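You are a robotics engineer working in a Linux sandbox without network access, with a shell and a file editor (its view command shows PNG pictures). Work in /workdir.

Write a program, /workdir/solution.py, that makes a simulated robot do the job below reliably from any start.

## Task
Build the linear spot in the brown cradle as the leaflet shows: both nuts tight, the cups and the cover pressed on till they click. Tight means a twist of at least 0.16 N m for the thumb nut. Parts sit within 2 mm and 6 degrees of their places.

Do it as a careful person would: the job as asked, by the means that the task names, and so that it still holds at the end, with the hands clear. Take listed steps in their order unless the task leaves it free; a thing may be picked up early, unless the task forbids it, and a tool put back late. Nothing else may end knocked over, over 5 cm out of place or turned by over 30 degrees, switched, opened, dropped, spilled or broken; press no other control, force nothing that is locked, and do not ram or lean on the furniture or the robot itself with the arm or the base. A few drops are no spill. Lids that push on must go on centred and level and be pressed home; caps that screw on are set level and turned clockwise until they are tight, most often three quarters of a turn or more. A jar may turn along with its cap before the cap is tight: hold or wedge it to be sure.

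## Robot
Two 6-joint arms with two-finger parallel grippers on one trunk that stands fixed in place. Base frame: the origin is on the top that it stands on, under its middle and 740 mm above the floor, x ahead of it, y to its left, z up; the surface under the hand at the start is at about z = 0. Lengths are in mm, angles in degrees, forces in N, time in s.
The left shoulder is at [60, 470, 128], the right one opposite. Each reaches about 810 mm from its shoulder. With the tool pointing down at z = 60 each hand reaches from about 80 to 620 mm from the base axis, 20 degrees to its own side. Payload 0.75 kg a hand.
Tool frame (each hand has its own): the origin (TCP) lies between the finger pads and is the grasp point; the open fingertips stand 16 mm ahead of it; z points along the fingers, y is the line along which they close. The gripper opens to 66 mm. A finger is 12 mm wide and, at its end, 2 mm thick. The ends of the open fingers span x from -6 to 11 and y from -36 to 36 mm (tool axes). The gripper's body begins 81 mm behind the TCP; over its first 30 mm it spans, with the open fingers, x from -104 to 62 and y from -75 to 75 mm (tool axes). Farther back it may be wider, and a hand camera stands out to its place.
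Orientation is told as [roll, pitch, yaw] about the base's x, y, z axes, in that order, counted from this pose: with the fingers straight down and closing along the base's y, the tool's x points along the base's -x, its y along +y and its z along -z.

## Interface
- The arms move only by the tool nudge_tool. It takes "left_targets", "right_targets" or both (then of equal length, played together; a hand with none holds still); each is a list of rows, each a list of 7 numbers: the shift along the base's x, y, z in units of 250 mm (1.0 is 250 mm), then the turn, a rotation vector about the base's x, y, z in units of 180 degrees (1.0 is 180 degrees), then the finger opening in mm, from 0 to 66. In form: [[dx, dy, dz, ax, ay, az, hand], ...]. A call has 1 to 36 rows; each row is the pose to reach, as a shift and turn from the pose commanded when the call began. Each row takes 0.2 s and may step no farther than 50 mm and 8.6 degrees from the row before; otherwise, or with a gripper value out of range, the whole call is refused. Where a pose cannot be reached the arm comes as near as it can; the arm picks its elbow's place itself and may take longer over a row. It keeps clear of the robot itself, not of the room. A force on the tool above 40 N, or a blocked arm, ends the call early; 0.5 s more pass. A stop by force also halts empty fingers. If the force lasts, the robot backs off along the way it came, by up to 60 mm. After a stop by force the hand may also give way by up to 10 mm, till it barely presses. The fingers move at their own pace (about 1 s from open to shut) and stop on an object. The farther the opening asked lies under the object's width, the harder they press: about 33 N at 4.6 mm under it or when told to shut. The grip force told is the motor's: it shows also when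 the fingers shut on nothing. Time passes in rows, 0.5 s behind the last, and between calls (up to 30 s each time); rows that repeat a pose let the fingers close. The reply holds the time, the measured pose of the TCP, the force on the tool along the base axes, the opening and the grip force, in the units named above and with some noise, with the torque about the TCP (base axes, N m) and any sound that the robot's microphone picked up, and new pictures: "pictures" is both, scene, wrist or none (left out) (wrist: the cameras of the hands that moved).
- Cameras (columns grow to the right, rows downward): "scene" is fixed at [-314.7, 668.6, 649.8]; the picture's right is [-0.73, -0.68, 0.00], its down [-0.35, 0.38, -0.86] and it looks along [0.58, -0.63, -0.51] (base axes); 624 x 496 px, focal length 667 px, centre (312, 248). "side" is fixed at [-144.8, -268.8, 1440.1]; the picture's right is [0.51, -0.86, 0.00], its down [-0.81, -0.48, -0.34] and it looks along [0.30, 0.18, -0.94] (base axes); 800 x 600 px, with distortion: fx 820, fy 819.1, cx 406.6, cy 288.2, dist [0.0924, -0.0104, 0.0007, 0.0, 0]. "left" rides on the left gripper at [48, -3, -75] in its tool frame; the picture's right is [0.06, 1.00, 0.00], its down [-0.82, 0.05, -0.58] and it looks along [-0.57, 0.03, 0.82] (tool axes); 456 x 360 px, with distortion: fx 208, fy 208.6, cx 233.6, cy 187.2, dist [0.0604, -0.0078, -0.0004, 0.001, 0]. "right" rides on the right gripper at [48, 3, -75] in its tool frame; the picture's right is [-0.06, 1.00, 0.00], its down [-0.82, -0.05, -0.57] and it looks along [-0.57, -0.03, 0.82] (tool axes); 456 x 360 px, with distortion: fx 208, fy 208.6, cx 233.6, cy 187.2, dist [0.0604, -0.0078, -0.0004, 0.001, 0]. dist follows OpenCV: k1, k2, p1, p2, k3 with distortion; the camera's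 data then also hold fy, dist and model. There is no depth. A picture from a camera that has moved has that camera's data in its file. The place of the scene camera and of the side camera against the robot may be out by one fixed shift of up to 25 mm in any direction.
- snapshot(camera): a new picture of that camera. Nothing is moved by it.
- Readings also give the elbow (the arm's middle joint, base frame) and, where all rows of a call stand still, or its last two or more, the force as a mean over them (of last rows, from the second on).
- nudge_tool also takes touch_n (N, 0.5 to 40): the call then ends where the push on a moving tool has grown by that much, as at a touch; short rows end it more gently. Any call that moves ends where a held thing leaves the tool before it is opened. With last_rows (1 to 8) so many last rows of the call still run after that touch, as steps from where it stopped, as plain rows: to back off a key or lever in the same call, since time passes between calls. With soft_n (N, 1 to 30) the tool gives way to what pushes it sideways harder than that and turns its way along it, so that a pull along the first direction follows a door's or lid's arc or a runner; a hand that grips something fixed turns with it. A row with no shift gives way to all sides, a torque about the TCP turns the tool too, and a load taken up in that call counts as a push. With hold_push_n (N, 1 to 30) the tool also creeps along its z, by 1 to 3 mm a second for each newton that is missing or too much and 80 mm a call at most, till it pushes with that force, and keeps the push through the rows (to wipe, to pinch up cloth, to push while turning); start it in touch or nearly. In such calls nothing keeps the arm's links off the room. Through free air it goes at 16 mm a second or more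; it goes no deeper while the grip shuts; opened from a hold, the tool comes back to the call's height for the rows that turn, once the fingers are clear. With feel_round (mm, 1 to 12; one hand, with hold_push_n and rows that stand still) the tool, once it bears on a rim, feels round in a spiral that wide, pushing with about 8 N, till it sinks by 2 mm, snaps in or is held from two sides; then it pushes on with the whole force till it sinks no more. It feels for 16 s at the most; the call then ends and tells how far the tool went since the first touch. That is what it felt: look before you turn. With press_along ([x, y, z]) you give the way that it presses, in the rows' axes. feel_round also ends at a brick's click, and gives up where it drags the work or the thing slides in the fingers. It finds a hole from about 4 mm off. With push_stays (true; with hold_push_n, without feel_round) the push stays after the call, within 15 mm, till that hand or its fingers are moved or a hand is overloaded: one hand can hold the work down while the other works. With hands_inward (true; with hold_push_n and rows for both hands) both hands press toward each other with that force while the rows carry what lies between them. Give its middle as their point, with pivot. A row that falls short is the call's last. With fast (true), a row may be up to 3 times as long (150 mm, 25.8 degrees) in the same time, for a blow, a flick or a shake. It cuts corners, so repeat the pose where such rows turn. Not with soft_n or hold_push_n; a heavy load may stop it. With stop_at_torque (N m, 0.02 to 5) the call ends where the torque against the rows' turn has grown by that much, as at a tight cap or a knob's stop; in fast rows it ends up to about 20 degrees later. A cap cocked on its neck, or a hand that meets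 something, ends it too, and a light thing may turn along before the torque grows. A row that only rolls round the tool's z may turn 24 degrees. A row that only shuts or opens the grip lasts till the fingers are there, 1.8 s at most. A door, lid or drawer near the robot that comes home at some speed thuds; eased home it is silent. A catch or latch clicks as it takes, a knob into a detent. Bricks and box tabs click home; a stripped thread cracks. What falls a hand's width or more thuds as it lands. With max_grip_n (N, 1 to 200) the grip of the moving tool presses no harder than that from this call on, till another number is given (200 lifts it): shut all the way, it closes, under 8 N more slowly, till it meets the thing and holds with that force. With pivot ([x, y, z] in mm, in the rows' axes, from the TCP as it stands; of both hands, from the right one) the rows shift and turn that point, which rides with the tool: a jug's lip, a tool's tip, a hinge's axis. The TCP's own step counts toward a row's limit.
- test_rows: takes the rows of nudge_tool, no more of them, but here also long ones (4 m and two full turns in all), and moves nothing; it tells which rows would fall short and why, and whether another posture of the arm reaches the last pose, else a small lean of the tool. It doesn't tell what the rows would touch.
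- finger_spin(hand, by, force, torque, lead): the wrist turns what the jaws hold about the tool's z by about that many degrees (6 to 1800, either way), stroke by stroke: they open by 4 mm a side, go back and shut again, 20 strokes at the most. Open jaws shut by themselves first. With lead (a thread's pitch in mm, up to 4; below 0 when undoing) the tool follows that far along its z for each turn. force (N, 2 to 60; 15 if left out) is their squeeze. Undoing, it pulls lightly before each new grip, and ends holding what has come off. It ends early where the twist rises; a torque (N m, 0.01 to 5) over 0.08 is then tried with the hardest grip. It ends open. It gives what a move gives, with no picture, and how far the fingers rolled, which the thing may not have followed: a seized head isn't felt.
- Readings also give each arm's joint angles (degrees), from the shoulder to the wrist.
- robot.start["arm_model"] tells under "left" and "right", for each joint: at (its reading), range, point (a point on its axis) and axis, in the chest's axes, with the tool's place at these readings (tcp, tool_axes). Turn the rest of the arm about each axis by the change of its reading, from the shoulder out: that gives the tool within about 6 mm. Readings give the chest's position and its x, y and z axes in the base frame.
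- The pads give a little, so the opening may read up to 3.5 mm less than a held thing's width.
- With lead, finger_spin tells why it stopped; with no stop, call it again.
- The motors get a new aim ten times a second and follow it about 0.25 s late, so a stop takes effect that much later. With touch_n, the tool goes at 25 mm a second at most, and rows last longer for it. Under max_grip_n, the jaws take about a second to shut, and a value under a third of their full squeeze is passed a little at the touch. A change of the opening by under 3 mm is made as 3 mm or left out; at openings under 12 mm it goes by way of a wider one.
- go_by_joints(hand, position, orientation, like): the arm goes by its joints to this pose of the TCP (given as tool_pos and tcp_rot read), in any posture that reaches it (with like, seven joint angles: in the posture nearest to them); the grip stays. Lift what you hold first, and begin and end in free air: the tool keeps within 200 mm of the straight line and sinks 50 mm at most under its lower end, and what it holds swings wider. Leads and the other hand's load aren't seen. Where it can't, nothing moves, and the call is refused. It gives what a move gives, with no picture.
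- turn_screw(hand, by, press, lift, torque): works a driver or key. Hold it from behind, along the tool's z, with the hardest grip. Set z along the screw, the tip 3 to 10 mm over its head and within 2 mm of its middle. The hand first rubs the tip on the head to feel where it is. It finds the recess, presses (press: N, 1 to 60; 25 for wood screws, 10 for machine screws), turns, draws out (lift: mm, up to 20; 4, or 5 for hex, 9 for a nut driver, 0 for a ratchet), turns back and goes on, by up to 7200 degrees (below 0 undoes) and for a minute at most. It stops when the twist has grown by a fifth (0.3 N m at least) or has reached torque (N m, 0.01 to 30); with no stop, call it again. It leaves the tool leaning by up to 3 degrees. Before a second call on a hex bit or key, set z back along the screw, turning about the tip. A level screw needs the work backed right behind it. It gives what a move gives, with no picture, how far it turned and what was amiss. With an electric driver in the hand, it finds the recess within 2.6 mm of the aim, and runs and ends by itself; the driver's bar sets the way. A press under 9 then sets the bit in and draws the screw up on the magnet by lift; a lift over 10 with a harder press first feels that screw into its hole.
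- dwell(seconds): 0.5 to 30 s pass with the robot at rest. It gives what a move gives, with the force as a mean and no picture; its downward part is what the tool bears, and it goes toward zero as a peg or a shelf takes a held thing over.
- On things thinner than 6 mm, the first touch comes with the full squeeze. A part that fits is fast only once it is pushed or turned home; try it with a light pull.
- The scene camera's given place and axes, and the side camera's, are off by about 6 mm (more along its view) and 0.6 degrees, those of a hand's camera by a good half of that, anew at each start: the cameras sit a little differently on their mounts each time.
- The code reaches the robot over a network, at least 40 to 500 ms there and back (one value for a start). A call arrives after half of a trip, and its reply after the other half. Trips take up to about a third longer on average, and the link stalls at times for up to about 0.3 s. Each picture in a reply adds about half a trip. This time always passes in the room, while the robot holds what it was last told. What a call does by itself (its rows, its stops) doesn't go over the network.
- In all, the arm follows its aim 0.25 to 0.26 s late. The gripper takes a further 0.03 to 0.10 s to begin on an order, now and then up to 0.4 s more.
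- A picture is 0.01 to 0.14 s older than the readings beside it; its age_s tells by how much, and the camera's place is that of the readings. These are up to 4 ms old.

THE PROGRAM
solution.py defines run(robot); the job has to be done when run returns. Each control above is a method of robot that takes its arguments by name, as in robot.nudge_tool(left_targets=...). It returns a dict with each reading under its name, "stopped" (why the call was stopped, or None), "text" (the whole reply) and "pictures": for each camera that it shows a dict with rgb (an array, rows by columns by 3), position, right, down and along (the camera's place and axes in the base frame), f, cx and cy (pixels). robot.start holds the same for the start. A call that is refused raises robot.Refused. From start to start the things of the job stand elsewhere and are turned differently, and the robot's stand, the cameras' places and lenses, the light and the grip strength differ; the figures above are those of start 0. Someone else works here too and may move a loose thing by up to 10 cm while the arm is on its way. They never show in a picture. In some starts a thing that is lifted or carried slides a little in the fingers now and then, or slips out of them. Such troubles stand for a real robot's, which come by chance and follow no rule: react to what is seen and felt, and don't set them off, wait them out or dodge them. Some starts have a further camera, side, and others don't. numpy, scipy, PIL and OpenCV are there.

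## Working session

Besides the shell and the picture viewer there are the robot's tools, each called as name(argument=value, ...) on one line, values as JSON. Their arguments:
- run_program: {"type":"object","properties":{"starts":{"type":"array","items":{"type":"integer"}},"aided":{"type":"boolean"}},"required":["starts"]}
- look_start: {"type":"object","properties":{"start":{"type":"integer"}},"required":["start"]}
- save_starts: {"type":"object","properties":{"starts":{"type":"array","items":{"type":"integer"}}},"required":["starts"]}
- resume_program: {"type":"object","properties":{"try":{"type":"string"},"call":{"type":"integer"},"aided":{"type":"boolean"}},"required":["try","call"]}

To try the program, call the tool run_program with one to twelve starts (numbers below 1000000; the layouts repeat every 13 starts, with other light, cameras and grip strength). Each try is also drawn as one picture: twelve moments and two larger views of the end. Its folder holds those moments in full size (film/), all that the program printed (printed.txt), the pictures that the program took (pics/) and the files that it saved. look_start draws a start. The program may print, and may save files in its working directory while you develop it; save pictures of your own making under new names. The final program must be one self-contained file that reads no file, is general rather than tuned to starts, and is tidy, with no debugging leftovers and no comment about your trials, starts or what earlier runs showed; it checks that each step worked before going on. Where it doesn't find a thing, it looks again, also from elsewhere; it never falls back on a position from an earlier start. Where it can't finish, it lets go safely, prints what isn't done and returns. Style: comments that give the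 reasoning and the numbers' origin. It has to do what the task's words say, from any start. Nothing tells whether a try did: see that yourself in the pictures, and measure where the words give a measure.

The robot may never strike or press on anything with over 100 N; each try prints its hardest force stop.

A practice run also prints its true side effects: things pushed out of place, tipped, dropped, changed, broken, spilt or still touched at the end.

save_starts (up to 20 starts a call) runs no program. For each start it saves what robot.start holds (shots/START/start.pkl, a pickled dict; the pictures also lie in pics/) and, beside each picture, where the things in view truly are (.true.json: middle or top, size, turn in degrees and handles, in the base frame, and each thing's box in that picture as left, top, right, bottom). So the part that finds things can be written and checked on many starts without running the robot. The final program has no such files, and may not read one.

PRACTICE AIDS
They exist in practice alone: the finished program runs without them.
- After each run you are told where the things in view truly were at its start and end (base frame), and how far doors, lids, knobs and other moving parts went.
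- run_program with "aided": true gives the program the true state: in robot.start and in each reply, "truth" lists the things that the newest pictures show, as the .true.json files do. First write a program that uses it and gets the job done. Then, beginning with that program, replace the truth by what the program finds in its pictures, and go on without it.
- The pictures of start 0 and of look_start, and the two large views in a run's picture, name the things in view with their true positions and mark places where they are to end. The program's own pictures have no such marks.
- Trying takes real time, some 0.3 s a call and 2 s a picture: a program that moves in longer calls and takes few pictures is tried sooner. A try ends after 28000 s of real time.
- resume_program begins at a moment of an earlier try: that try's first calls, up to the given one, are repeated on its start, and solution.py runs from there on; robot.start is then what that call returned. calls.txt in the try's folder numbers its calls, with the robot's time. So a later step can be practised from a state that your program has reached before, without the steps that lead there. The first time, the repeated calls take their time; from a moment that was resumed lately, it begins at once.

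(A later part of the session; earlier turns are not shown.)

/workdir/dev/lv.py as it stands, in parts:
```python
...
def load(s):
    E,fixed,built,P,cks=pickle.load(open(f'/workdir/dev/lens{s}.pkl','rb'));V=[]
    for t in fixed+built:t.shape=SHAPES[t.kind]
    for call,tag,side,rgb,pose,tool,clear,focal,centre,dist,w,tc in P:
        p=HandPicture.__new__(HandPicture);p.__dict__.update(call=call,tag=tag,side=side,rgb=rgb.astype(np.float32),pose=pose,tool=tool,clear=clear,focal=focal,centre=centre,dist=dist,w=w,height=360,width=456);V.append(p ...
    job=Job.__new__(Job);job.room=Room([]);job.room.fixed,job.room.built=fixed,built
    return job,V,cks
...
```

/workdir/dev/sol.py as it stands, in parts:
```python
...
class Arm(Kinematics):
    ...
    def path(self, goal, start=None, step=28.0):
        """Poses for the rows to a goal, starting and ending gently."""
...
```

run_program(starts=[90,91,92,93,94,95,96,97,98,99,100,101])

```text
start 90: the program ran to its end; ended at 2916 s after 1258 calls; force stops 0; side effects: none; picture: runs/064_start90/film.png
truly, at the start (base frame, mm): heat sink middle [215.0, 444.0, 27.0], turned 71.0 degrees; copper bar middle [334.0, 358.0, 16.0], turned -95.0 degrees; led strip middle [407.0, 367.0, 15.0], turned -86.0 degrees; lens carrier middle [573.0, 397.0, 4.0], turned 178.0 degrees; spring clip middle [197.0, -359.0, 8.0], turned 12.0 degrees; spring clip middle [279.0, -480.0, 8.0], turned 129.0 degrees; cell lens middle [211.0, 188.0, 8.0], turned -48.0 degrees; cell lens middle [518.0, 80.0, 8.0], turned -157.0 degrees; cell lens middle [446.0, -41.0, 8.0], turned 111.0 degrees; cell lens middle [263.0, -2.0, 8.0], turned -92.0 degrees; thumb nut middle [326.0, -254.0, 7.0], turned 56.0 degrees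; thumb nut middle [446.0, 141.0, 7.0], turned 119.0 degrees; glare cup middle [339.0, -310.0, 10.0], turned 16.0 degrees; glare cup middle [447.0, 44.0, 10.0], turned -126.0 degrees; glare cup middle [275.0, -85.0, 10.0], turned 83.0 degrees; glare cup middle [223.0, -216.0, 10.0], turned 118.0 degrees
truly, at the end (base frame, mm): heat sink middle [380.0, 40.0, 37.0], turned 90.0 degrees; copper bar middle [381.0, 40.0, 42.0], turned -90.0 degrees; led strip middle [381.0, 40.0, 45.0], turned -90.0 degrees; lens carrier middle [381.0, 40.0, 50.0], turned 90.0 degrees; spring clip middle [380.0, 181.0, 33.0], turned 91.0 degrees; spring clip middle [380.0, -100.0, 33.0], turned -90.0 degrees; cell lens middle [381.0, 72.0, 55.0], turned -54.0 degrees; cell lens middle [381.0, 8.0, 55.0], turned 159.0 degrees; cell lens middle [381.0, -24.0, 55.0], turned 137.0 degrees; cell lens middle [381.0, 40.0, 55.0], turned -162.0 degrees; cell lens middle [381.0, 104.0, 55.0], turned 147.0 degrees; thumb nut middle [380.0, 138.0, 61.0], turned -4.0 degrees; glare cup middle [381.0, 8.0, 64.0], turned 66.0 degrees; glare cup middle [381.0, 72.0, 64.0], turned 144.0 degrees; glare cup middle [381.0, 104.0, 64.0], turned 78.0 degrees; glare cup middle [381.0, -24.0, 64.0], turned 179.0 degrees
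Trying the strip again: stopped in row 6 (left hand): the held thing left the tool; the commanded pose is now the measured one.
The spot is built.

start 91: the program ran to its end; ended at 3128 s after 1261 calls; force stops 0; side effects: none; picture: runs/064_start91/film.png
truly, at the start (base frame, mm): heat sink middle [77.0, 219.0, 27.0], turned 77.0 degrees; copper bar middle [220.0, 327.0, 2.0], turned -98.0 degrees; led strip middle [362.0, 295.0, 15.0], turned -90.0 degrees; lens carrier middle [450.0, 237.0, 4.0], turned 155.0 degrees; spring clip middle [563.0, -363.0, 8.0], turned 99.0 degrees; spring clip middle [292.0, -386.0, 8.0], turned -79.0 degrees; cell lens middle [256.0, -12.0, 8.0], turned -151.0 degrees; cell lens middle [467.0, -465.0, 8.0], turned 14.0 degrees; cell lens middle [462.0, 24.0, 8.0], turned -163.0 degrees; thumb nut middle [268.0, 160.0, 7.0], turned 98.0 degrees; thumb nut middle [434.0, 72.0, 7.0], turned 114.0 degrees; glare cup middle [491.0, -43.0, 10.0], turned -69.0 degrees; glare cup middle [385.0, -164.0, 10.0], turned -94.0 degrees; glare cup middle [219.0, -342.0, 10.0], turned 174.0 degrees; glare cup middle [325.0, -279.0, 10.0], turned 169.0 degrees; glare cup middle [265.0, -178.0, 10.0], turned -26.0 degrees
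truly, at the end (base frame, mm): heat sink middle [330.0, -10.0, 37.0], turned 90.0 degrees; copper bar middle [330.0, -10.0, 42.0], turned -90.0 degrees; led strip middle [330.0, -10.0, 45.0], turned -90.0 degrees; lens carrier middle [330.0, -10.0, 50.0], turned 90.0 degrees; spring clip middle [331.0, 131.0, 33.0], turned 90.0 degrees; spring clip middle [330.0, -151.0, 33.0], turned -90.0 degrees; cell lens middle [330.0, -10.0, 55.0], turned 140.0 degrees; cell lens middle [330.0, -42.0, 55.0], turned 162.0 degrees; cell lens middle [330.0, 54.0, 55.0], turned 77.0 degrees; cell lens middle [330.0, 21.0, 55.0], turned 156.0 degrees; thumb nut middle [330.0, -108.0, 61.0], turned -91.0 degrees; glare cup middle [330.0, 54.0, 64.0], turned -30.0 degrees; glare cup middle [330.0, -10.0, 64.0], turned 6.0 degrees; glare cup middle [330.0, -42.0, 64.0], turned -68.0 degrees; glare cup middle [330.0, -74.0, 64.0], turned -105.0 degrees; glare cup middle [330.0, 22.0, 64.0], turned 27.0 degrees
Trying the lens again: the lens is not where it was.
Trying the cup again: the cup did not click.
The spot is built.

start 92: the program ran to its end; ended at 3007 s after 1241 calls; force stops 0; side effects: none; picture: runs/064_start92/film.png
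truly, at the start (base frame, mm): heat sink middle [288.0, 321.0, 27.0], turned -94.0 degrees; copper bar middle [361.0, 331.0, 16.0], turned -90.0 degrees; led strip middle [425.0, 351.0, 15.0], turned -84.0 degrees; lens carrier middle [607.0, 379.0, 4.0], turned -32.0 degrees; spring clip middle [425.0, -201.0, 8.0], turned -13.0 degrees; spring clip middle [320.0, -368.0, 8.0], turned 84.0 degrees; cell lens middle [233.0, 182.0, 8.0], turned 94.0 degrees; cell lens middle [507.0, -7.0, 8.0], turned -1.0 degrees; cell lens middle [283.0, -288.0, 8.0], turned 68.0 degrees; thumb nut middle [434.0, 199.0, 7.0], turned 26.0 degrees; thumb nut middle [526.0, 261.0, 7.0], turned -23.0 degrees; glare cup middle [180.0, -369.0, 10.0], turned -158.0 degrees; glare cup middle [284.0, -12.0, 10.0], turned 89.0 degrees; glare cup middle [272.0, -171.0, 10.0], turned -103.0 degrees; glare cup middle [521.0, -147.0, 10.0], turned -116.0 degrees; glare cup middle [424.0, -118.0, 10.0], turned 136.0 degrees
truly, at the end (base frame, mm): heat sink middle [380.0, 40.0, 37.0], turned -90.0 degrees; copper bar middle [381.0, 40.0, 42.0], turned -90.0 degrees; led strip middle [381.0, 40.0, 45.0], turned -90.0 degrees; lens carrier middle [381.0, 40.0, 50.0], turned -90.0 degrees; spring clip middle [381.0, 181.0, 33.0], turned 91.0 degrees; spring clip middle [381.0, -100.0, 33.0], turned -90.0 degrees; cell lens middle [381.0, 72.0, 55.0], turned 105.0 degrees; cell lens middle [381.0, 39.0, 55.0], turned 41.0 degrees; cell lens middle [381.0, 104.0, 55.0], turned -105.0 degrees; cell lens middle [381.0, -24.0, 55.0], turned 27.0 degrees; cell lens middle [381.0, 8.0, 55.0], turned -120.0 degrees; thumb nut middle [381.0, 138.0, 61.0], turned 60.0 degrees; thumb nut middle [380.0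, -58.0, 61.0], turned -158.0 degrees; glare cup middle [381.0, -24.0, 64.0], turned 78.0 degrees; glare cup middle [381.0, 104.0, 64.0], turned 115.0 degrees; glare cup middle [381.0, 8.0, 64.0], turned -78.0 degrees
The spot is built.

start 93: the program ran to its end; ended at 3078 s after 1227 calls; force stops 0; side effects: none; picture: runs/064_start93/film.png
truly, at the start (base frame, mm): heat sink middle [194.0, 326.0, 27.0], turned 81.0 degrees; copper bar middle [355.0, 270.0, 16.0], turned -86.0 degrees; led strip middle [529.0, 175.0, 1.0], turned -92.0 degrees; lens carrier middle [258.0, 0.0, 4.0], turned -65.0 degrees; spring clip middle [378.0, -573.0, 8.0], turned -58.0 degrees; spring clip middle [634.0, -286.0, 8.0], turned -109.0 degrees; cell lens middle [239.0, -336.0, 8.0], turned 153.0 degrees; cell lens middle [468.0, -93.0, 8.0], turned 17.0 degrees; cell lens middle [192.0, -363.0, 8.0], turned 123.0 degrees; cell lens middle [480.0, 18.0, 8.0], turned 24.0 degrees; thumb nut middle [109.0, 21.0, 7.0], turned -9.0 degrees; thumb nut middle [362.0, -231.0, 7.0], turned -157.0 degrees; glare cup middle [321.0, -492.0, 10.0], turned 60.0 degrees; glare cup middle [224.0, -151.0, 10.0], turned -17.0 degrees; glare cup middle [349.0, -315.0, 10.0], turned 75.0 degrees; glare cup middle [244.0, -384.0, 10.0], turned 9.0 degrees
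truly, at the end (base frame, mm): heat sink middle [380.0, -60.0, 37.0], turned -90.0 degrees; copper bar middle [381.0, -60.0, 42.0], turned -90.0 degrees; led strip middle [380.0, -60.0, 45.0], turned -90.0 degrees; lens carrier middle [380.0, -59.0, 50.0], turned -90.0 degrees; spring clip middle [380.0, 81.0, 33.0], turned 90.0 degrees; spring clip middle [380.0, -200.0, 33.0], turned -91.0 degrees; cell lens middle [380.0, -27.0, 55.0], turned -109.0 degrees; cell lens middle [380.0, -59.0, 55.0], turned -106.0 degrees; cell lens middle [380.0, 5.0, 55.0], turned -9.0 degrees; thumb nut middle [380.0, 38.0, 61.0], turned -115.0 degrees; thumb nut middle [380.0, -158.0, 61.0], turned -125.0 degrees; glare cup middle [380.0, -91.0, 64.0], turned -177.0 degrees; glare cup middle [380.0, -123.0, 64.0], turned 39.0 degrees; glare cup middle [380.0, -59.0, 64.0], turned 135.0 degrees; glare cup middle [380.0, 5.0, 64.0], turned 138.0 degrees; glare cup middle [380.0, -27.0, 64.0], turned -30.0 degrees
Trying the cup again: the cup did not click.
The spot is built.

start 94: the program ran to its end; ended at 4263 s after 1776 calls; force stops 0; side effects: none; picture: runs/064_start94/film.png
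truly, at the start (base frame, mm): heat sink middle [218.0, 367.0, 27.0], turned -95.0 degrees; copper bar middle [357.0, 332.0, 16.0], turned -86.0 degrees; led strip middle [412.0, 345.0, 15.0], turned -90.0 degrees; lens carrier middle [462.0, 312.0, 4.0], turned 90.0 degrees; spring clip middle [429.0, -149.0, 8.0], turned 57.0 degrees; spring clip middle [189.0, -88.0, 8.0], turned -75.0 degrees; cell lens middle [344.0, -167.0, 8.0], turned 20.0 degrees; cell lens middle [287.0, 178.0, 8.0], turned -98.0 degrees; cell lens middle [364.0, -313.0, 8.0], turned 115.0 degrees; cell lens middle [383.0, -507.0, 8.0], turned 85.0 degrees; thumb nut middle [250.0, -2.0, 7.0], turned -138.0 degrees; thumb nut middle [135.0, 50.0, 7.0], turned -103.0 degrees; glare cup middle [209.0, -345.0, 10.0], turned 40.0 degrees; glare cup middle [288.0, -431.0, 10.0], turned 121.0 degrees; glare cup middle [443.0, -427.0, 10.0], turned 26.0 degrees; glare cup middle [476.0, -255.0, 10.0], turned 168.0 degrees
truly, at the end (base frame, mm): heat sink middle [380.0, 39.0, 37.0], turned -90.0 degrees; copper bar middle [381.0, 40.0, 42.0], turned -90.0 degrees; led strip middle [380.0, 40.0, 45.0], turned -90.0 degrees; lens carrier middle [380.0, 39.0, 50.0], turned 90.0 degrees; spring clip middle [429.0, -149.0, 8.0], turned 57.0 degrees; spring clip middle [189.0, -88.0, 8.0], turned -75.0 degrees; cell lens middle [317.0, 63.0, 8.0], turned -7.0 degrees; cell lens middle [381.0, 102.0, 61.0], turned -125.0 degrees; cell lens middle [275.0, -38.0, 8.0], turned 38.0 degrees; cell lens middle [380.0, 39.0, 55.0], turned 161.0 degrees; thumb nut middle [379.0, -59.0, 61.0], turned -88.0 degrees; thumb nut middle [380.0, 137.0, 61.0], turned -141.0 degrees; glare cup middle [380.0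, -25.0, 64.0], turned 113.0 degrees; glare cup middle [380.0, 7.0, 64.0], turned 146.0 degrees; glare cup middle [381.0, 71.0, 64.0], turned 81.0 degrees; glare cup middle [380.0, 39.0, 64.0], turned -150.0 degrees
Trying the strip again: stopped in row 9 (left hand): the held thing left the tool; the commanded pose is now the measured one.
Trying the lens again: the lens is not where it was.
Trying the cup again: the cup is not seated.
Trying the cup again: the cup did not click.
Trying the cup again: the cup is not seated.
Trying the cup again: the cup did not click.
Trying the cup again: the cup did not click.
Trying the cup again: the cup did not click.
Trying the cup again: the cup did not click.
Trying the cup again: the cup did not click.
Trying the cup again: the cup did not click.
Trying the cup again: the cup did not click.
Trying the cup again: the cup did not click.
Trying the cup again: the cup did not click.
Trying the cup again: the cup is not seated.
Stopped: the cup could not be fitted (the cup is not seated). Not done: cup, clip, cover.

start 95: the program ran to its end; ended at 3305 s after 1244 calls; force stops 0; side effects: none; picture: runs/064_start95/film.png
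truly, at the start (base frame, mm): heat sink middle [226.0, 335.0, 27.0], turned -105.0 degrees; copper bar middle [321.0, 235.0, 16.0], turned -90.0 degrees; led strip middle [401.0, 264.0, 15.0], turned -91.0 degrees; lens carrier middle [500.0, 313.0, 4.0], turned -102.0 degrees; spring clip middle [253.0, -377.0, 8.0], turned -1.0 degrees; spring clip middle [464.0, -104.0, 8.0], turned 70.0 degrees; cell lens middle [302.0, -10.0, 8.0], turned 168.0 degrees; cell lens middle [437.0, -248.0, 8.0], turned 100.0 degrees; thumb nut middle [421.0, 97.0, 7.0], turned -96.0 degrees; thumb nut middle [173.0, 66.0, 7.0], turned 63.0 degrees; glare cup middle [248.0, -15.0, 10.0], turned 3.0 degrees; glare cup middle [308.0, -152.0, 10.0], turned 172.0 degrees; glare cup middle [324.0, -280.0, 10.0], turned -151.0 degrees; glare cup middle [462.0, -448.0, 10.0], turned -99.0 degrees; glare cup middle [452.0, -517.0, 10.0], turned -70.0 degrees; spot cover middle [596.0, -340.0, 19.0], turned 20.0 degrees
truly, at the end (base frame, mm): heat sink middle [380.0, -60.0, 37.0], turned -90.0 degrees; copper bar middle [380.0, -60.0, 42.0], turned -90.0 degrees; led strip middle [380.0, -60.0, 45.0], turned -90.0 degrees; lens carrier middle [380.0, -60.0, 50.0], turned -90.0 degrees; spring clip middle [380.0, -200.0, 33.0], turned -90.0 degrees; spring clip middle [380.0, 81.0, 33.0], turned 90.0 degrees; thumb nut middle [380.0, -158.0, 61.0], turned 107.0 degrees; glare cup middle [380.0, 4.0, 64.0], turned 66.0 degrees; glare cup middle [380.0, -124.0, 64.0], turned -127.0 degrees; glare cup middle [380.0, -28.0, 64.0], turned -33.0 degrees; glare cup middle [380.0, -92.0, 64.0], turned -63.0 degrees; glare cup middle [380.0, -60.0, 64.0], turned -9.0 degrees; spot cover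 middle [380.0, -60.0, 55.0], turned 90.0 degrees
The spot is built.

start 96: the program ran to its end; ended at 3071 s after 1279 calls; force stops 0; side effects: none; picture: runs/064_start96/film.png
truly, at the start (base frame, mm): heat sink middle [162.0, 276.0, 27.0], turned 46.0 degrees; copper bar middle [326.0, 271.0, 16.0], turned -100.0 degrees; led strip middle [412.0, 245.0, 15.0], turned -90.0 degrees; lens carrier middle [517.0, 329.0, 4.0], turned 54.0 degrees; spring clip middle [308.0, -382.0, 8.0], turned 87.0 degrees; spring clip middle [455.0, -307.0, 8.0], turned 124.0 degrees; cell lens middle [434.0, -202.0, 8.0], turned 164.0 degrees; cell lens middle [435.0, 85.0, 8.0], turned 49.0 degrees; cell lens middle [507.0, -40.0, 8.0], turned -160.0 degrees; cell lens middle [324.0, -452.0, 8.0], turned 79.0 degrees; cell lens middle [392.0, -304.0, 8.0], turned -52.0 degrees; thumb nut middle [314.0, -196.0, 7.0], turned -1.0 degrees; thumb nut middle [449.0, -79.0, 7.0], turned -86.0 degrees; glare cup middle [280.0, -145.0, 10.0], turned -150.0 degrees; glare cup middle [516.0, -110.0, 10.0], turned 127.0 degrees; glare cup middle [197.0, -412.0, 10.0], turned -90.0 degrees
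truly, at the end (base frame, mm): heat sink middle [380.0, -60.0, 37.0], turned 90.0 degrees; copper bar middle [380.0, -60.0, 42.0], turned -90.0 degrees; led strip middle [380.0, -60.0, 45.0], turned -90.0 degrees; lens carrier middle [380.0, -60.0, 50.0], turned -90.0 degrees; spring clip middle [379.0, 81.0, 33.0], turned 90.0 degrees; spring clip middle [381.0, -200.0, 33.0], turned -90.0 degrees; thumb nut middle [380.0, -158.0, 61.0], turned 53.0 degrees; thumb nut middle [380.0, 38.0, 61.0], turned 11.0 degrees; glare cup middle [380.0, -92.0, 64.0], turned -84.0 degrees; glare cup middle [380.0, -28.0, 64.0], turned -175.0 degrees; glare cup middle [380.0, -124.0, 64.0], turned -12.0 degrees; glare cup middle [380.0, 4.0, 64.0], turned 171.0 degrees; glare cup middle [380.0, -60.0, 64.0], turned -117.0 degrees; spot cover middle [380.0, -60.0, 55.0], turned -90.0 degrees
Trying the lens again: the lens is not where it was.
The spot is built.

start 97: the program ran to its end; ended at 3657 s after 1329 calls; force stops 0; side effects: none; picture: runs/064_start97/film.png
truly, at the start (base frame, mm): heat sink middle [185.0, 286.0, 27.0], turned 28.0 degrees; copper bar middle [362.0, 266.0, 16.0], turned -90.0 degrees; led strip middle [412.0, 245.0, 15.0], turned -90.0 degrees; lens carrier middle [563.0, 217.0, 4.0], turned 175.0 degrees; spring clip middle [335.0, -291.0, 8.0], turned -10.0 degrees; spring clip middle [458.0, 30.0, 8.0], turned -165.0 degrees; cell lens middle [508.0, -328.0, 8.0], turned -47.0 degrees; cell lens middle [303.0, -48.0, 8.0], turned -82.0 degrees; cell lens middle [420.0, -508.0, 8.0], turned 16.0 degrees; thumb nut middle [234.0, -28.0, 7.0], turned -129.0 degrees; thumb nut middle [121.0, 60.0, 7.0], turned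 -126.0 degrees; glare cup middle [500.0, -91.0, 10.0], turned 76.0 degrees; glare cup middle [444.0, -192.0, 10.0], turned -118.0 degrees; glare cup middle [496.0, -262.0, 10.0], turned 5.0 degrees; glare cup middle [255.0, -177.0, 10.0], turned -66.0 degrees; glare cup middle [108.0, -140.0, 10.0], turned -11.0 degrees
truly, at the end (base frame, mm): heat sink middle [380.0, -60.0, 37.0], turned -90.0 degrees; copper bar middle [380.0, -59.0, 42.0], turned -90.0 degrees; led strip middle [381.0, -59.0, 45.0], turned -90.0 degrees; lens carrier middle [381.0, -59.0, 50.0], turned 90.0 degrees; spring clip middle [380.0, -200.0, 33.0], turned -90.0 degrees; spring clip middle [380.0, 81.0, 33.0], turned 90.0 degrees; cell lens middle [381.0, -124.0, 55.0], turned -126.0 degrees; cell lens middle [381.0, -59.0, 55.0], turned -75.0 degrees; cell lens middle [381.0, -92.0, 55.0], turned -8.0 degrees; thumb nut middle [380.0, -158.0, 61.0], turned -105.0 degrees; thumb nut middle [380.0, 38.0, 61.0], turned -161.0 degrees; glare cup middle [381.0, 5.0, 64.0], turned 137.0 degrees; glare cup middle [381.0, -59.0, 64.0], turned -9.0 degrees; glare cup middle [381.0, -91.0, 64.0], turned 41.0 degrees; glare cup middle [381.0, -27.0, 64.0], turned 9.0 degrees; glare cup middle [381.0, -123.0, 64.0], turned 73.0 degrees
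Trying the lens again: the lens does not go on.
The spot is built.

start 98: the program ran to its end; ended at 3177 s after 1253 calls; force stops 0; side effects: none; picture: runs/064_start98/film.png
truly, at the start (base frame, mm): heat sink middle [243.0, 317.0, 27.0], turned 79.0 degrees; copper bar middle [335.0, 349.0, 16.0], turned -90.0 degrees; led strip middle [450.0, 363.0, 11.0], turned -76.0 degrees; lens carrier middle [544.0, 417.0, 4.0], turned 92.0 degrees; spring clip middle [211.0, -202.0, 8.0], turned 43.0 degrees; spring clip middle [286.0, -214.0, 8.0], turned -64.0 degrees; cell lens middle [456.0, 213.0, 8.0], turned 145.0 degrees; cell lens middle [279.0, 101.0, 8.0], turned 160.0 degrees; cell lens middle [214.0, -19.0, 8.0], turned 175.0 degrees; cell lens middle [303.0, -377.0, 8.0], turned 169.0 degrees; cell lens middle [141.0, -334.0, 8.0], turned -73.0 degrees; thumb nut middle [293.0, -74.0, 7.0], turned 117.0 degrees; thumb nut middle [225.0, -64.0, 7.0], turned -23.0 degrees; glare cup middle [141.0, 25.0, 10.0], turned 139.0 degrees; glare cup middle [500.0, -96.0, 10.0], turned 17.0 degrees; glare cup middle [512.0, 48.0, 10.0], turned -90.0 degrees
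truly, at the end (base frame, mm): heat sink middle [380.0, 40.0, 37.0], turned 90.0 degrees; copper bar middle [381.0, 41.0, 42.0], turned -90.0 degrees; led strip middle [381.0, 41.0, 45.0], turned -90.0 degrees; lens carrier middle [380.0, 41.0, 50.0], turned 90.0 degrees; spring clip middle [381.0, 181.0, 33.0], turned 90.0 degrees; spring clip middle [380.0, -100.0, 33.0], turned -90.0 degrees; cell lens middle [380.0, 41.0, 55.0], turned 0.0 degrees; cell lens middle [380.0, 73.0, 55.0], turned 22.0 degrees; cell lens middle [380.0, 105.0, 55.0], turned 55.0 degrees; cell lens middle [380.0, 9.0, 55.0], turned 83.0 degrees; cell lens middle [380.0, -23.0, 55.0], turned -163.0 degrees; thumb nut middle [381.0, 138.0, 61.0], turned -12.0 degrees; thumb nut middle [380.0, -58.0, 61.0], turned 100.0 degrees; glare cup middle [380.0, 105.0, 64.0], turned -172.0 degrees; glare cup middle [380.0, 9.0, 64.0], turned 103.0 degrees; glare cup middle [380.0, 73.0, 64.0], turned -143.0 degrees
Trying the nut again: the nut is not where it was.
The spot is built.

start 99: the program ran to its end; ended at 2931 s after 1213 calls; force stops 0; side effects: none; picture: runs/064_start99/film.png
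truly, at the start (base frame, mm): heat sink middle [38.0, 233.0, 27.0], turned -46.0 degrees; copper bar middle [251.0, 312.0, 2.0], turned -82.0 degrees; led strip middle [360.0, 333.0, 15.0], turned -108.0 degrees; lens carrier middle [493.0, 248.0, 4.0], turned -105.0 degrees; spring clip middle [491.0, -274.0, 8.0], turned 6.0 degrees; spring clip middle [283.0, -412.0, 8.0], turned -142.0 degrees; cell lens middle [462.0, 98.0, 8.0], turned -86.0 degrees; cell lens middle [273.0, -118.0, 8.0], turned -15.0 degrees; cell lens middle [449.0, -5.0, 8.0], turned -54.0 degrees; cell lens middle [160.0, -43.0, 8.0], turned -147.0 degrees; cell lens middle [388.0, -147.0, 8.0], turned -165.0 degrees; thumb nut middle [223.0, 38.0, 7.0], turned 66.0 degrees; thumb nut middle [297.0, -3.0, 7.0], turned -151.0 degrees; glare cup middle [308.0, 147.0, 10.0], turned 158.0 degrees; glare cup middle [466.0, -117.0, 10.0], turned 166.0 degrees; glare cup middle [117.0, -293.0, 10.0], turned -164.0 degrees
truly, at the end (base frame, mm): heat sink middle [380.0, 40.0, 37.0], turned -90.0 degrees; copper bar middle [380.0, 40.0, 42.0], turned -90.0 degrees; led strip middle [381.0, 41.0, 45.0], turned -90.0 degrees; lens carrier middle [381.0, 40.0, 50.0], turned -90.0 degrees; spring clip middle [381.0, 181.0, 33.0], turned 90.0 degrees; spring clip middle [381.0, -100.0, 33.0], turned -90.0 degrees; cell lens middle [381.0, 72.0, 55.0], turned 110.0 degrees; cell lens middle [381.0, 8.0, 55.0], turned 104.0 degrees; cell lens middle [381.0, 40.0, 55.0], turned -132.0 degrees; cell lens middle [380.0, 104.0, 55.0], turned -107.0 degrees; thumb nut middle [381.0, 138.0, 61.0], turned 81.0 degrees; thumb nut middle [380.0, -58.0, 61.0], turned -38.0 degrees; glare cup middle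 [380.0, 104.0, 64.0], turned 88.0 degrees; glare cup middle [381.0, 40.0, 64.0], turned -165.0 degrees; glare cup middle [381.0, -24.0, 64.0], turned 150.0 degrees; glare cup middle [380.0, 72.0, 64.0], turned -120.0 degrees
The spot is built.

start 100: the program ran to its end; ended at 2815 s after 1196 calls; force stops 0; side effects: none; picture: runs/064_start100/film.png
truly, at the start (base frame, mm): heat sink middle [224.0, 439.0, 27.0], turned -93.0 degrees; copper bar middle [318.0, 269.0, 16.0], turned -109.0 degrees; led strip middle [412.0, 345.0, 15.0], turned -90.0 degrees; lens carrier middle [505.0, 355.0, 4.0], turned 18.0 degrees; spring clip middle [258.0, -184.0, 8.0], turned -64.0 degrees; spring clip middle [86.0, -21.0, 8.0], turned 75.0 degrees; cell lens middle [434.0, 29.0, 8.0], turned 46.0 degrees; cell lens middle [338.0, -412.0, 8.0], turned -126.0 degrees; cell lens middle [238.0, -352.0, 8.0], turned -138.0 degrees; cell lens middle [336.0, -146.0, 8.0], turned -38.0 degrees; cell lens middle [424.0, -373.0, 8.0], turned -145.0 degrees; thumb nut middle [135.0, 130.0, 7.0], turned 124.0 degrees; thumb nut middle [182.0, 4.0, 7.0], turned 32.0 degrees; glare cup middle [165.0, -233.0, 10.0], turned 37.0 degrees; glare cup middle [212.0, 92.0, 10.0], turned -17.0 degrees; glare cup middle [524.0, -33.0, 10.0], turned -62.0 degrees
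truly, at the end (base frame, mm): heat sink middle [380.0, 40.0, 37.0], turned 90.0 degrees; copper bar middle [381.0, 40.0, 42.0], turned -90.0 degrees; led strip middle [381.0, 40.0, 45.0], turned -90.0 degrees; lens carrier middle [381.0, 40.0, 50.0], turned -90.0 degrees; spring clip middle [381.0, -100.0, 33.0], turned -90.0 degrees; spring clip middle [380.0, 181.0, 33.0], turned 91.0 degrees; cell lens middle [381.0, 104.0, 55.0], turned -58.0 degrees; cell lens middle [381.0, 8.0, 55.0], turned 162.0 degrees; cell lens middle [381.0, -24.0, 55.0], turned 16.0 degrees; cell lens middle [381.0, 72.0, 55.0], turned 9.0 degrees; cell lens middle [381.0, 40.0, 55.0], turned -72.0 degrees; thumb nut middle [380.0, 138.0, 61.0], turned 110.0 degrees; thumb nut middle [380.0, -58.0, 61.0], turned 68.0 degrees; glare cup middle [381.0, 8.0, 64.0], turned 31.0 degrees; glare cup middle [381.0, 104.0, 64.0], turned 29.0 degrees; glare cup middle [381.0, 40.0, 64.0], turned -5.0 degrees
The spot is built.

start 101: the program ran to its end; ended at 2965 s after 1197 calls; force stops 0; side effects: none; picture: runs/064_start101/film.png
truly, at the start (base frame, mm): heat sink middle [208.0, 177.0, 27.0], turned -78.0 degrees; copper bar middle [331.0, 357.0, 16.0], turned -80.0 degrees; led strip middle [451.0, 322.0, 11.0], turned -100.0 degrees; lens carrier middle [615.0, 313.0, 4.0], turned -16.0 degrees; spring clip middle [252.0, -395.0, 8.0], turned -10.0 degrees; spring clip middle [249.0, -29.0, 8.0], turned 105.0 degrees; cell lens middle [461.0, -20.0, 8.0], turned 61.0 degrees; cell lens middle [469.0, -181.0, 8.0], turned 35.0 degrees; cell lens middle [273.0, -143.0, 8.0], turned 5.0 degrees; cell lens middle [480.0, 68.0, 8.0], turned 62.0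 degrees; cell lens middle [216.0, -264.0, 8.0], turned -65.0 degrees; thumb nut middle [296.0, -68.0, 7.0], turned -9.0 degrees; thumb nut middle [137.0, 10.0, 7.0], turned -54.0 degrees; glare cup middle [302.0, 52.0, 10.0], turned -47.0 degrees; glare cup middle [410.0, -205.0, 10.0], turned -37.0 degrees; glare cup middle [357.0, -404.0, 10.0], turned 98.0 degrees
truly, at the end (base frame, mm): heat sink middle [380.0, 40.0, 37.0], turned -90.0 degrees; copper bar middle [381.0, 40.0, 42.0], turned -90.0 degrees; led strip middle [381.0, 41.0, 45.0], turned -90.0 degrees; lens carrier middle [381.0, 40.0, 50.0], turned -90.0 degrees; spring clip middle [381.0, -100.0, 33.0], turned -90.0 degrees; spring clip middle [381.0, 181.0, 33.0], turned 90.0 degrees; cell lens middle [380.0, 71.0, 55.0], turned 11.0 degrees; cell lens middle [380.0, 40.0, 55.0], turned 108.0 degrees; cell lens middle [380.0, -24.0, 55.0], turned 177.0 degrees; cell lens middle [380.0, 104.0, 55.0], turned -5.0 degrees; cell lens middle [380.0, 7.0, 55.0], turned -18.0 degrees; thumb nut middle [380.0, -58.0, 61.0], turned -83.0 degrees; thumb nut middle [380.0, 138.0, 61.0], turned -56.0 degrees; glare cup middle [381.0, 72.0, 64.0], turned -129.0 degrees; glare cup middle [381.0, 8.0, 64.0], turned -5.0 degrees; glare cup middle [381.0, 40.0, 64.0], turned 103.0 degrees
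Trying the cup again: right hand out of reach, approached as far as the arm can.
The spot is built.
```

```bash
cd /workdir; ls runs/064_start94 runs/064_start94/film; ls runs/064_start94/pics | wc -l; ls runs/064_start94/pics | tail -150 | tr '\n' ' '; head -5 runs/064_start94/calls.txt | cut -c1-300
```

```text
runs/064_start94:
calls.txt
film
film.png
pics
printed.txt
solution.py

runs/064_start94/film:
00_0s.png
01_87s.png
02_196s.png
03_422s.png
04_805s.png
05_1115s.png
06_1375s.png
07_1883s.png
08_2576s.png
09_3169s.png
10_3697s.png
11_4263s.png
708
679_right.json 679_right.png 682_left.json 682_left.png 685_left.json 685_left.png 690_right.json 690_right.png 693_right.json 693_right.png 702_right.json 702_right.png 704_right.json 704_right.png 708_right.json 708_right.png 710_right.json 710_right.png 712_right.json 712_right.png 725_right.json 725_right.png 728_right.json 728_right.png 731_right.json 731_right.png 739_right.json 739_right.png 741_right.json 741_right.png 744_right.json 744_right.png 746_right.json 746_right.png 748_right.json 748_right.png 758_right.json 758_right.png 760_right.json 760_right.png 763_right.json 763_right.png 773_right.json 773_right.png 775_right.json 775_right.png 777_right.json 777_right.png 779_right.json 779_right.png 780_right.json 780_right.png 794_right.json 794_right.png 796_right.json 796_right.png 799_right.json 799_right.png 808_right.json 808_right.png 810_right.json 810_right.png 812_right.json 812_right.png 814_right.json 814_right.png 815_right.json 815_right.png 828_right.json 828_right.png 832_left.json 832_left.png 834_left.json 834_left.png 836_left.json 836_left.png 838_left.json 838_left.png 840_left.json 840_left.png 842_left.json 842_left.png 844_left.json 844_left.png 847_left.json 847_left.png 855_left.json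 855_left.png 857_left.json 857_left.png 859_left.json 859_left.png 861_left.json 861_left.png 864_left.json 864_left.png 877_left.json 877_left.png 880_right.json 880_right.png 883_right.json 883_right.png 894_right.json 894_right.png 896_right.json 896_right.png 898_right.json 898_right.png 900_right.json 900_right.png 903_right.json 903_right.png 919_right.json 919_right.png 921_right.json 921_right.png 924_left.json 924_left.png 929_right.json 929_right.png 932_right.json 932_right.png 942_right.json 942_right.png 944_right.json 944_right.png 946_right.json 946_right.png 948_right.json 948_right.png 950_right.json 950_right.png 960_right.json 960_right.png 963_right.json 963_right.png 965_right.json 965_right.png 968_right.json 968_right.png 983_right.json 983_right.png 985_right.json 985_right.png 987_right.json 987_right.png 989_right.json 989_right.png 990_right.json 990_right.png 1 1.9 s go_by_joints
2 3.8 s go_by_joints
3 6.9 s nudge_tool
4 7.8 s nudge_tool
5 10.5 s nudge_tool
```

View /workdir/runs/064_start94/film.png

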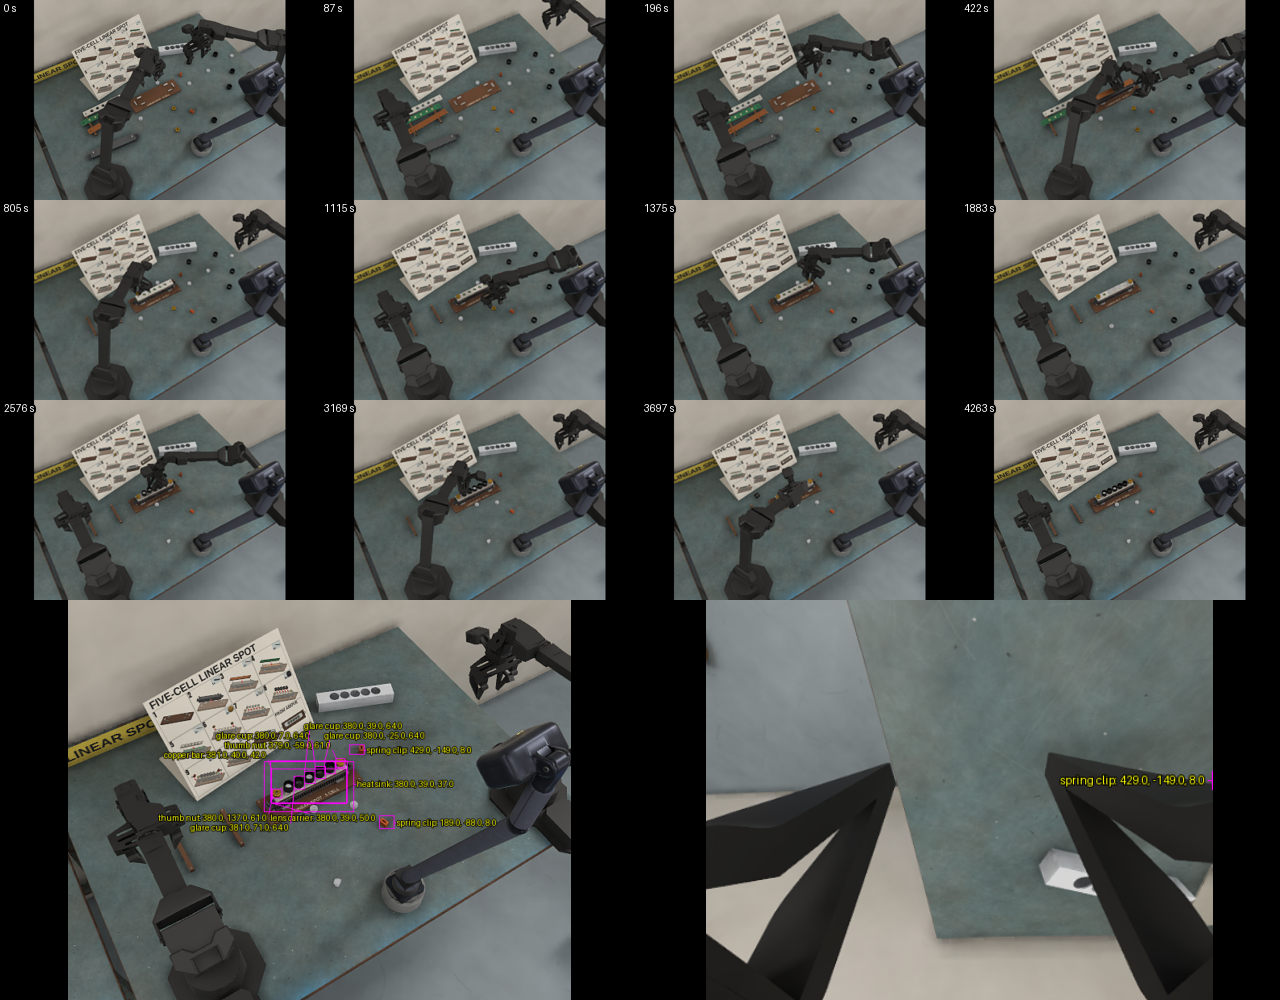

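```bash
cd /workdir/dev; cat > t63.py <<'E'
import sys,glob,os,cv2,numpy as np,json
run,a,b=sys.argv[1],int(sys.argv[2]),int(sys.argv[3]);cols=int(sys.argv[4]) if len(sys.argv)>4 else 6
d=f'/workdir/runs/{run}';T={int(l.split()[0]):l.split()[1] for l in open(d+'/calls.txt')}
fs=sorted((int(os.path.basename(f).split('_')[0]),f) for f in glob.glob(d+'/pics/*.png'))
ims=[]
for n,f in fs:
    if a<=n<=b:
        p=json.load(open(f[:-3]+'json'));pos=np.array(p['position']);al=np.array(p['along']);hit=pos+al*(pos[2]-50)/max(.1,-al[2])
        if len(sys.argv)>5 and (abs(hit[0]-380)>70 or abs(hit[1]-40)>150):continue
        k=min(1.5,1824/cols/456);im=cv2.resize(cv2.imread(f),None,fx=k,fy=k,interpolation=cv2.INTER_AREA if k<1 else cv2.INTER_CUBIC)[::-1,::-1].copy();cv2.putText(im,'%d %s %s'%(n,f.split('_')[-1][0],T.get(n)),(3,14),0,.5,(0,255,255));ims.append(im)
while len(ims)%cols:ims.append(ims[0]*0)
cv2.imwrite('v/a.png',np.vstack([np.hstack(ims[i:i+cols]) for i in range(0,len(ims),cols)]));print(len(ims))
E
python t63.py 064_start94 640 1000 7 near; cp v/a.png v/b.png
```

```text
42
```

View /workdir/dev/v/b.png

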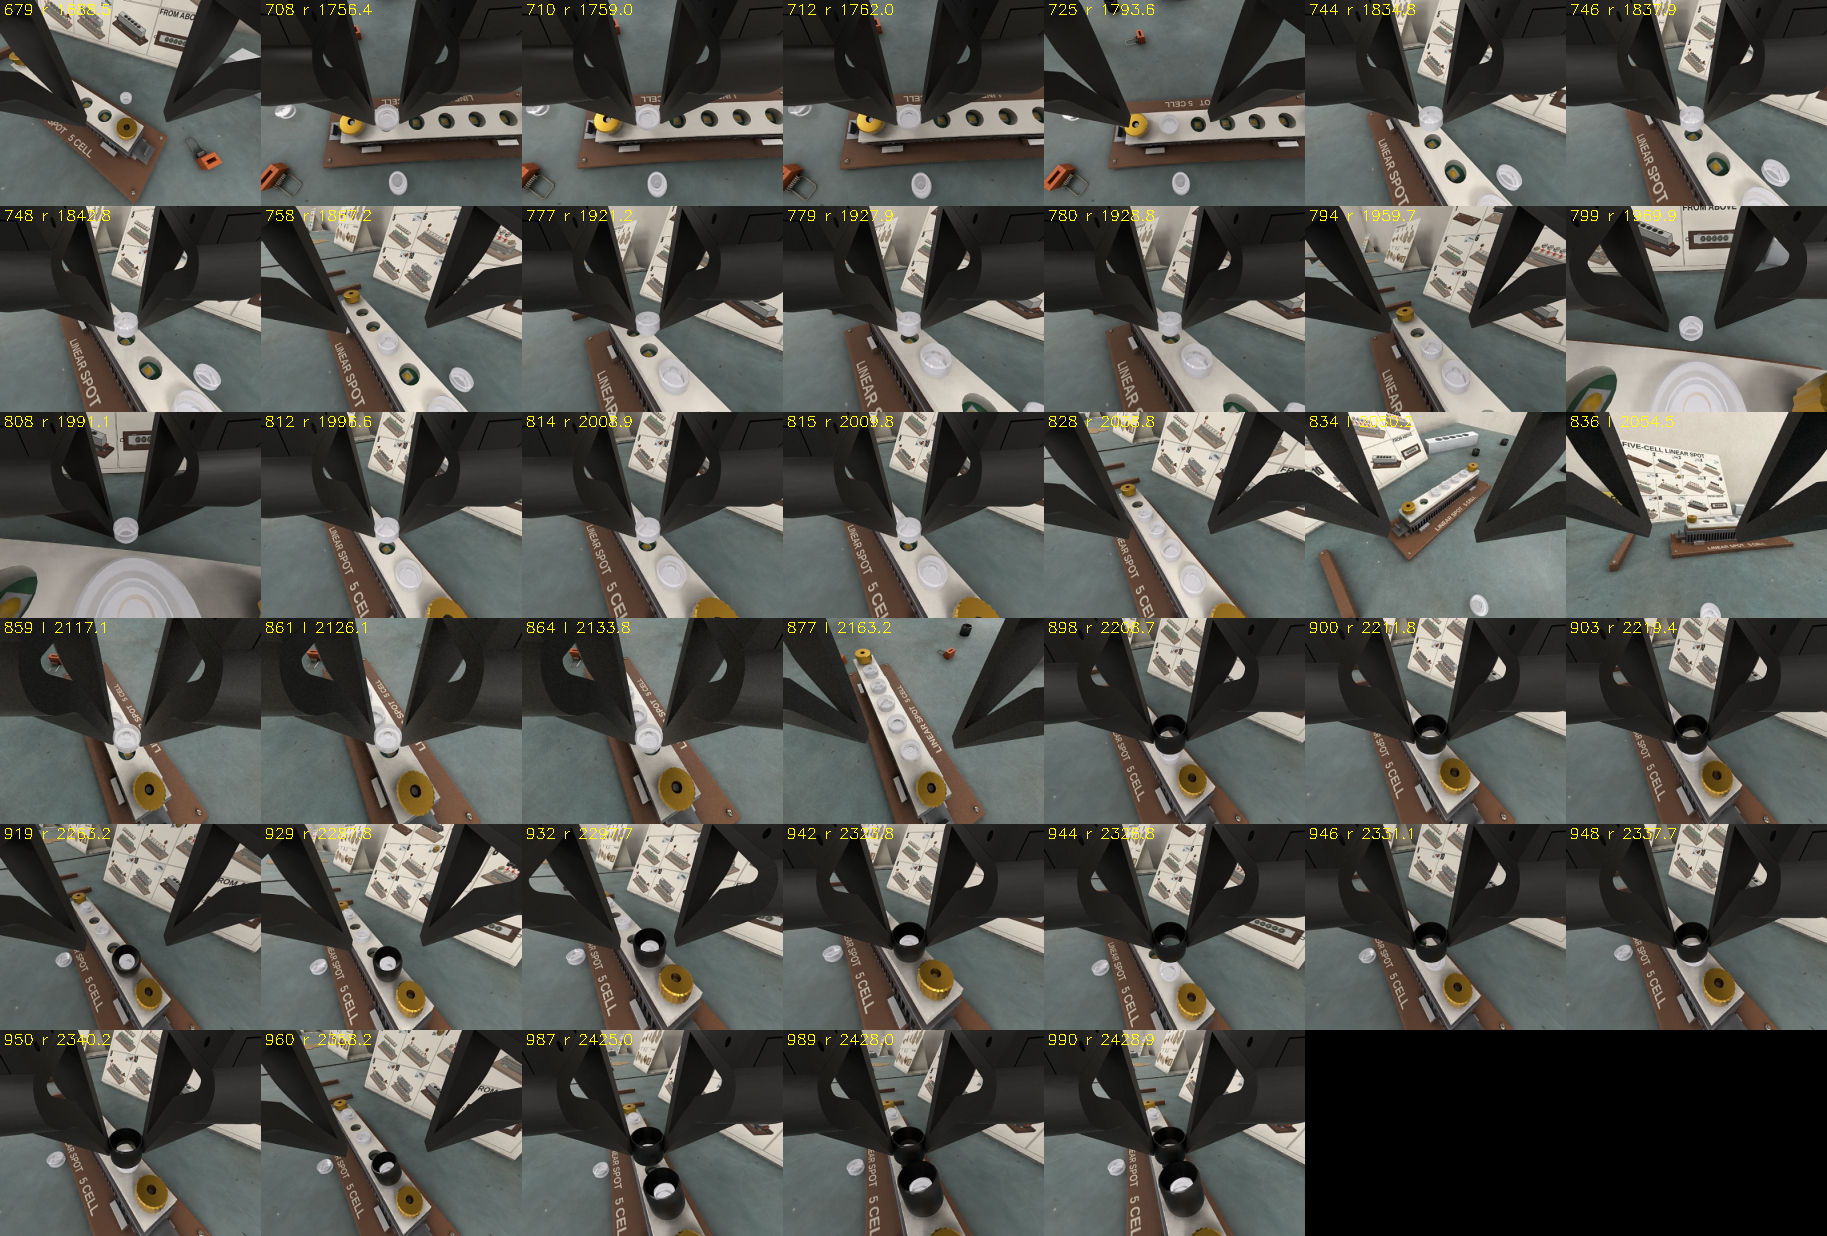

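```bash
cd /workdir/dev; python t63.py 064_start94 898 929 3; cp v/a.png v/b.png; sed -n 896,925p ../runs/064_start94/calls.txt | tr '\n' ';'; python - <<'E'
import cv2,glob,numpy as np
ims=[]
for s in range(90,102):
    f=sorted(glob.glob(f'/workdir/runs/064_start{s}/film/*.png'))[-1];im=cv2.imread(f);cv2.putText(im,str(s),(5,25),0,.9,(0,255,255),2);ims.append(im)
print(ims[0].shape)
cv2.imwrite('v/c.png',np.vstack([np.hstack(ims[i:i+3]) for i in range(0,12,3)]))
E
```

```text
9
896 2201.1 s nudge_tool;897 2207.8 s nudge_tool;898 2208.7 s nudge_tool;899 2209.9 s nudge_tool;900 2211.8 s nudge_tool;901 2212.7 s nudge_tool;902 2216.1 s nudge_tool;903 2219.4 s nudge_tool;904 2222.6 s nudge_tool;905 2225.9 s nudge_tool;906 2229.2 s nudge_tool;907 2232.5 s nudge_tool;908 2235.8 s nudge_tool;909 2239.1 s nudge_tool;910 2242.4 s nudge_tool;911 2245.7 s nudge_tool;912 2249.0 s nudge_tool;913 2250.2 s nudge_tool;914 2251.5 s nudge_tool;915 2252.8 s nudge_tool;916 2253.6 s nudge_tool;917 2255.8 s nudge_tool;918 2256.7 s nudge_tool;919 2263.2 s nudge_tool;920 2264.1 s nudge_tool;921 2266.1 s nudge_tool;922 2266.9 s nudge_tool;923 2268.0 s nudge_tool;924 2271.4 s nudge_tool;925 2274.7 s nudge_tool;(400, 640, 3)
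```

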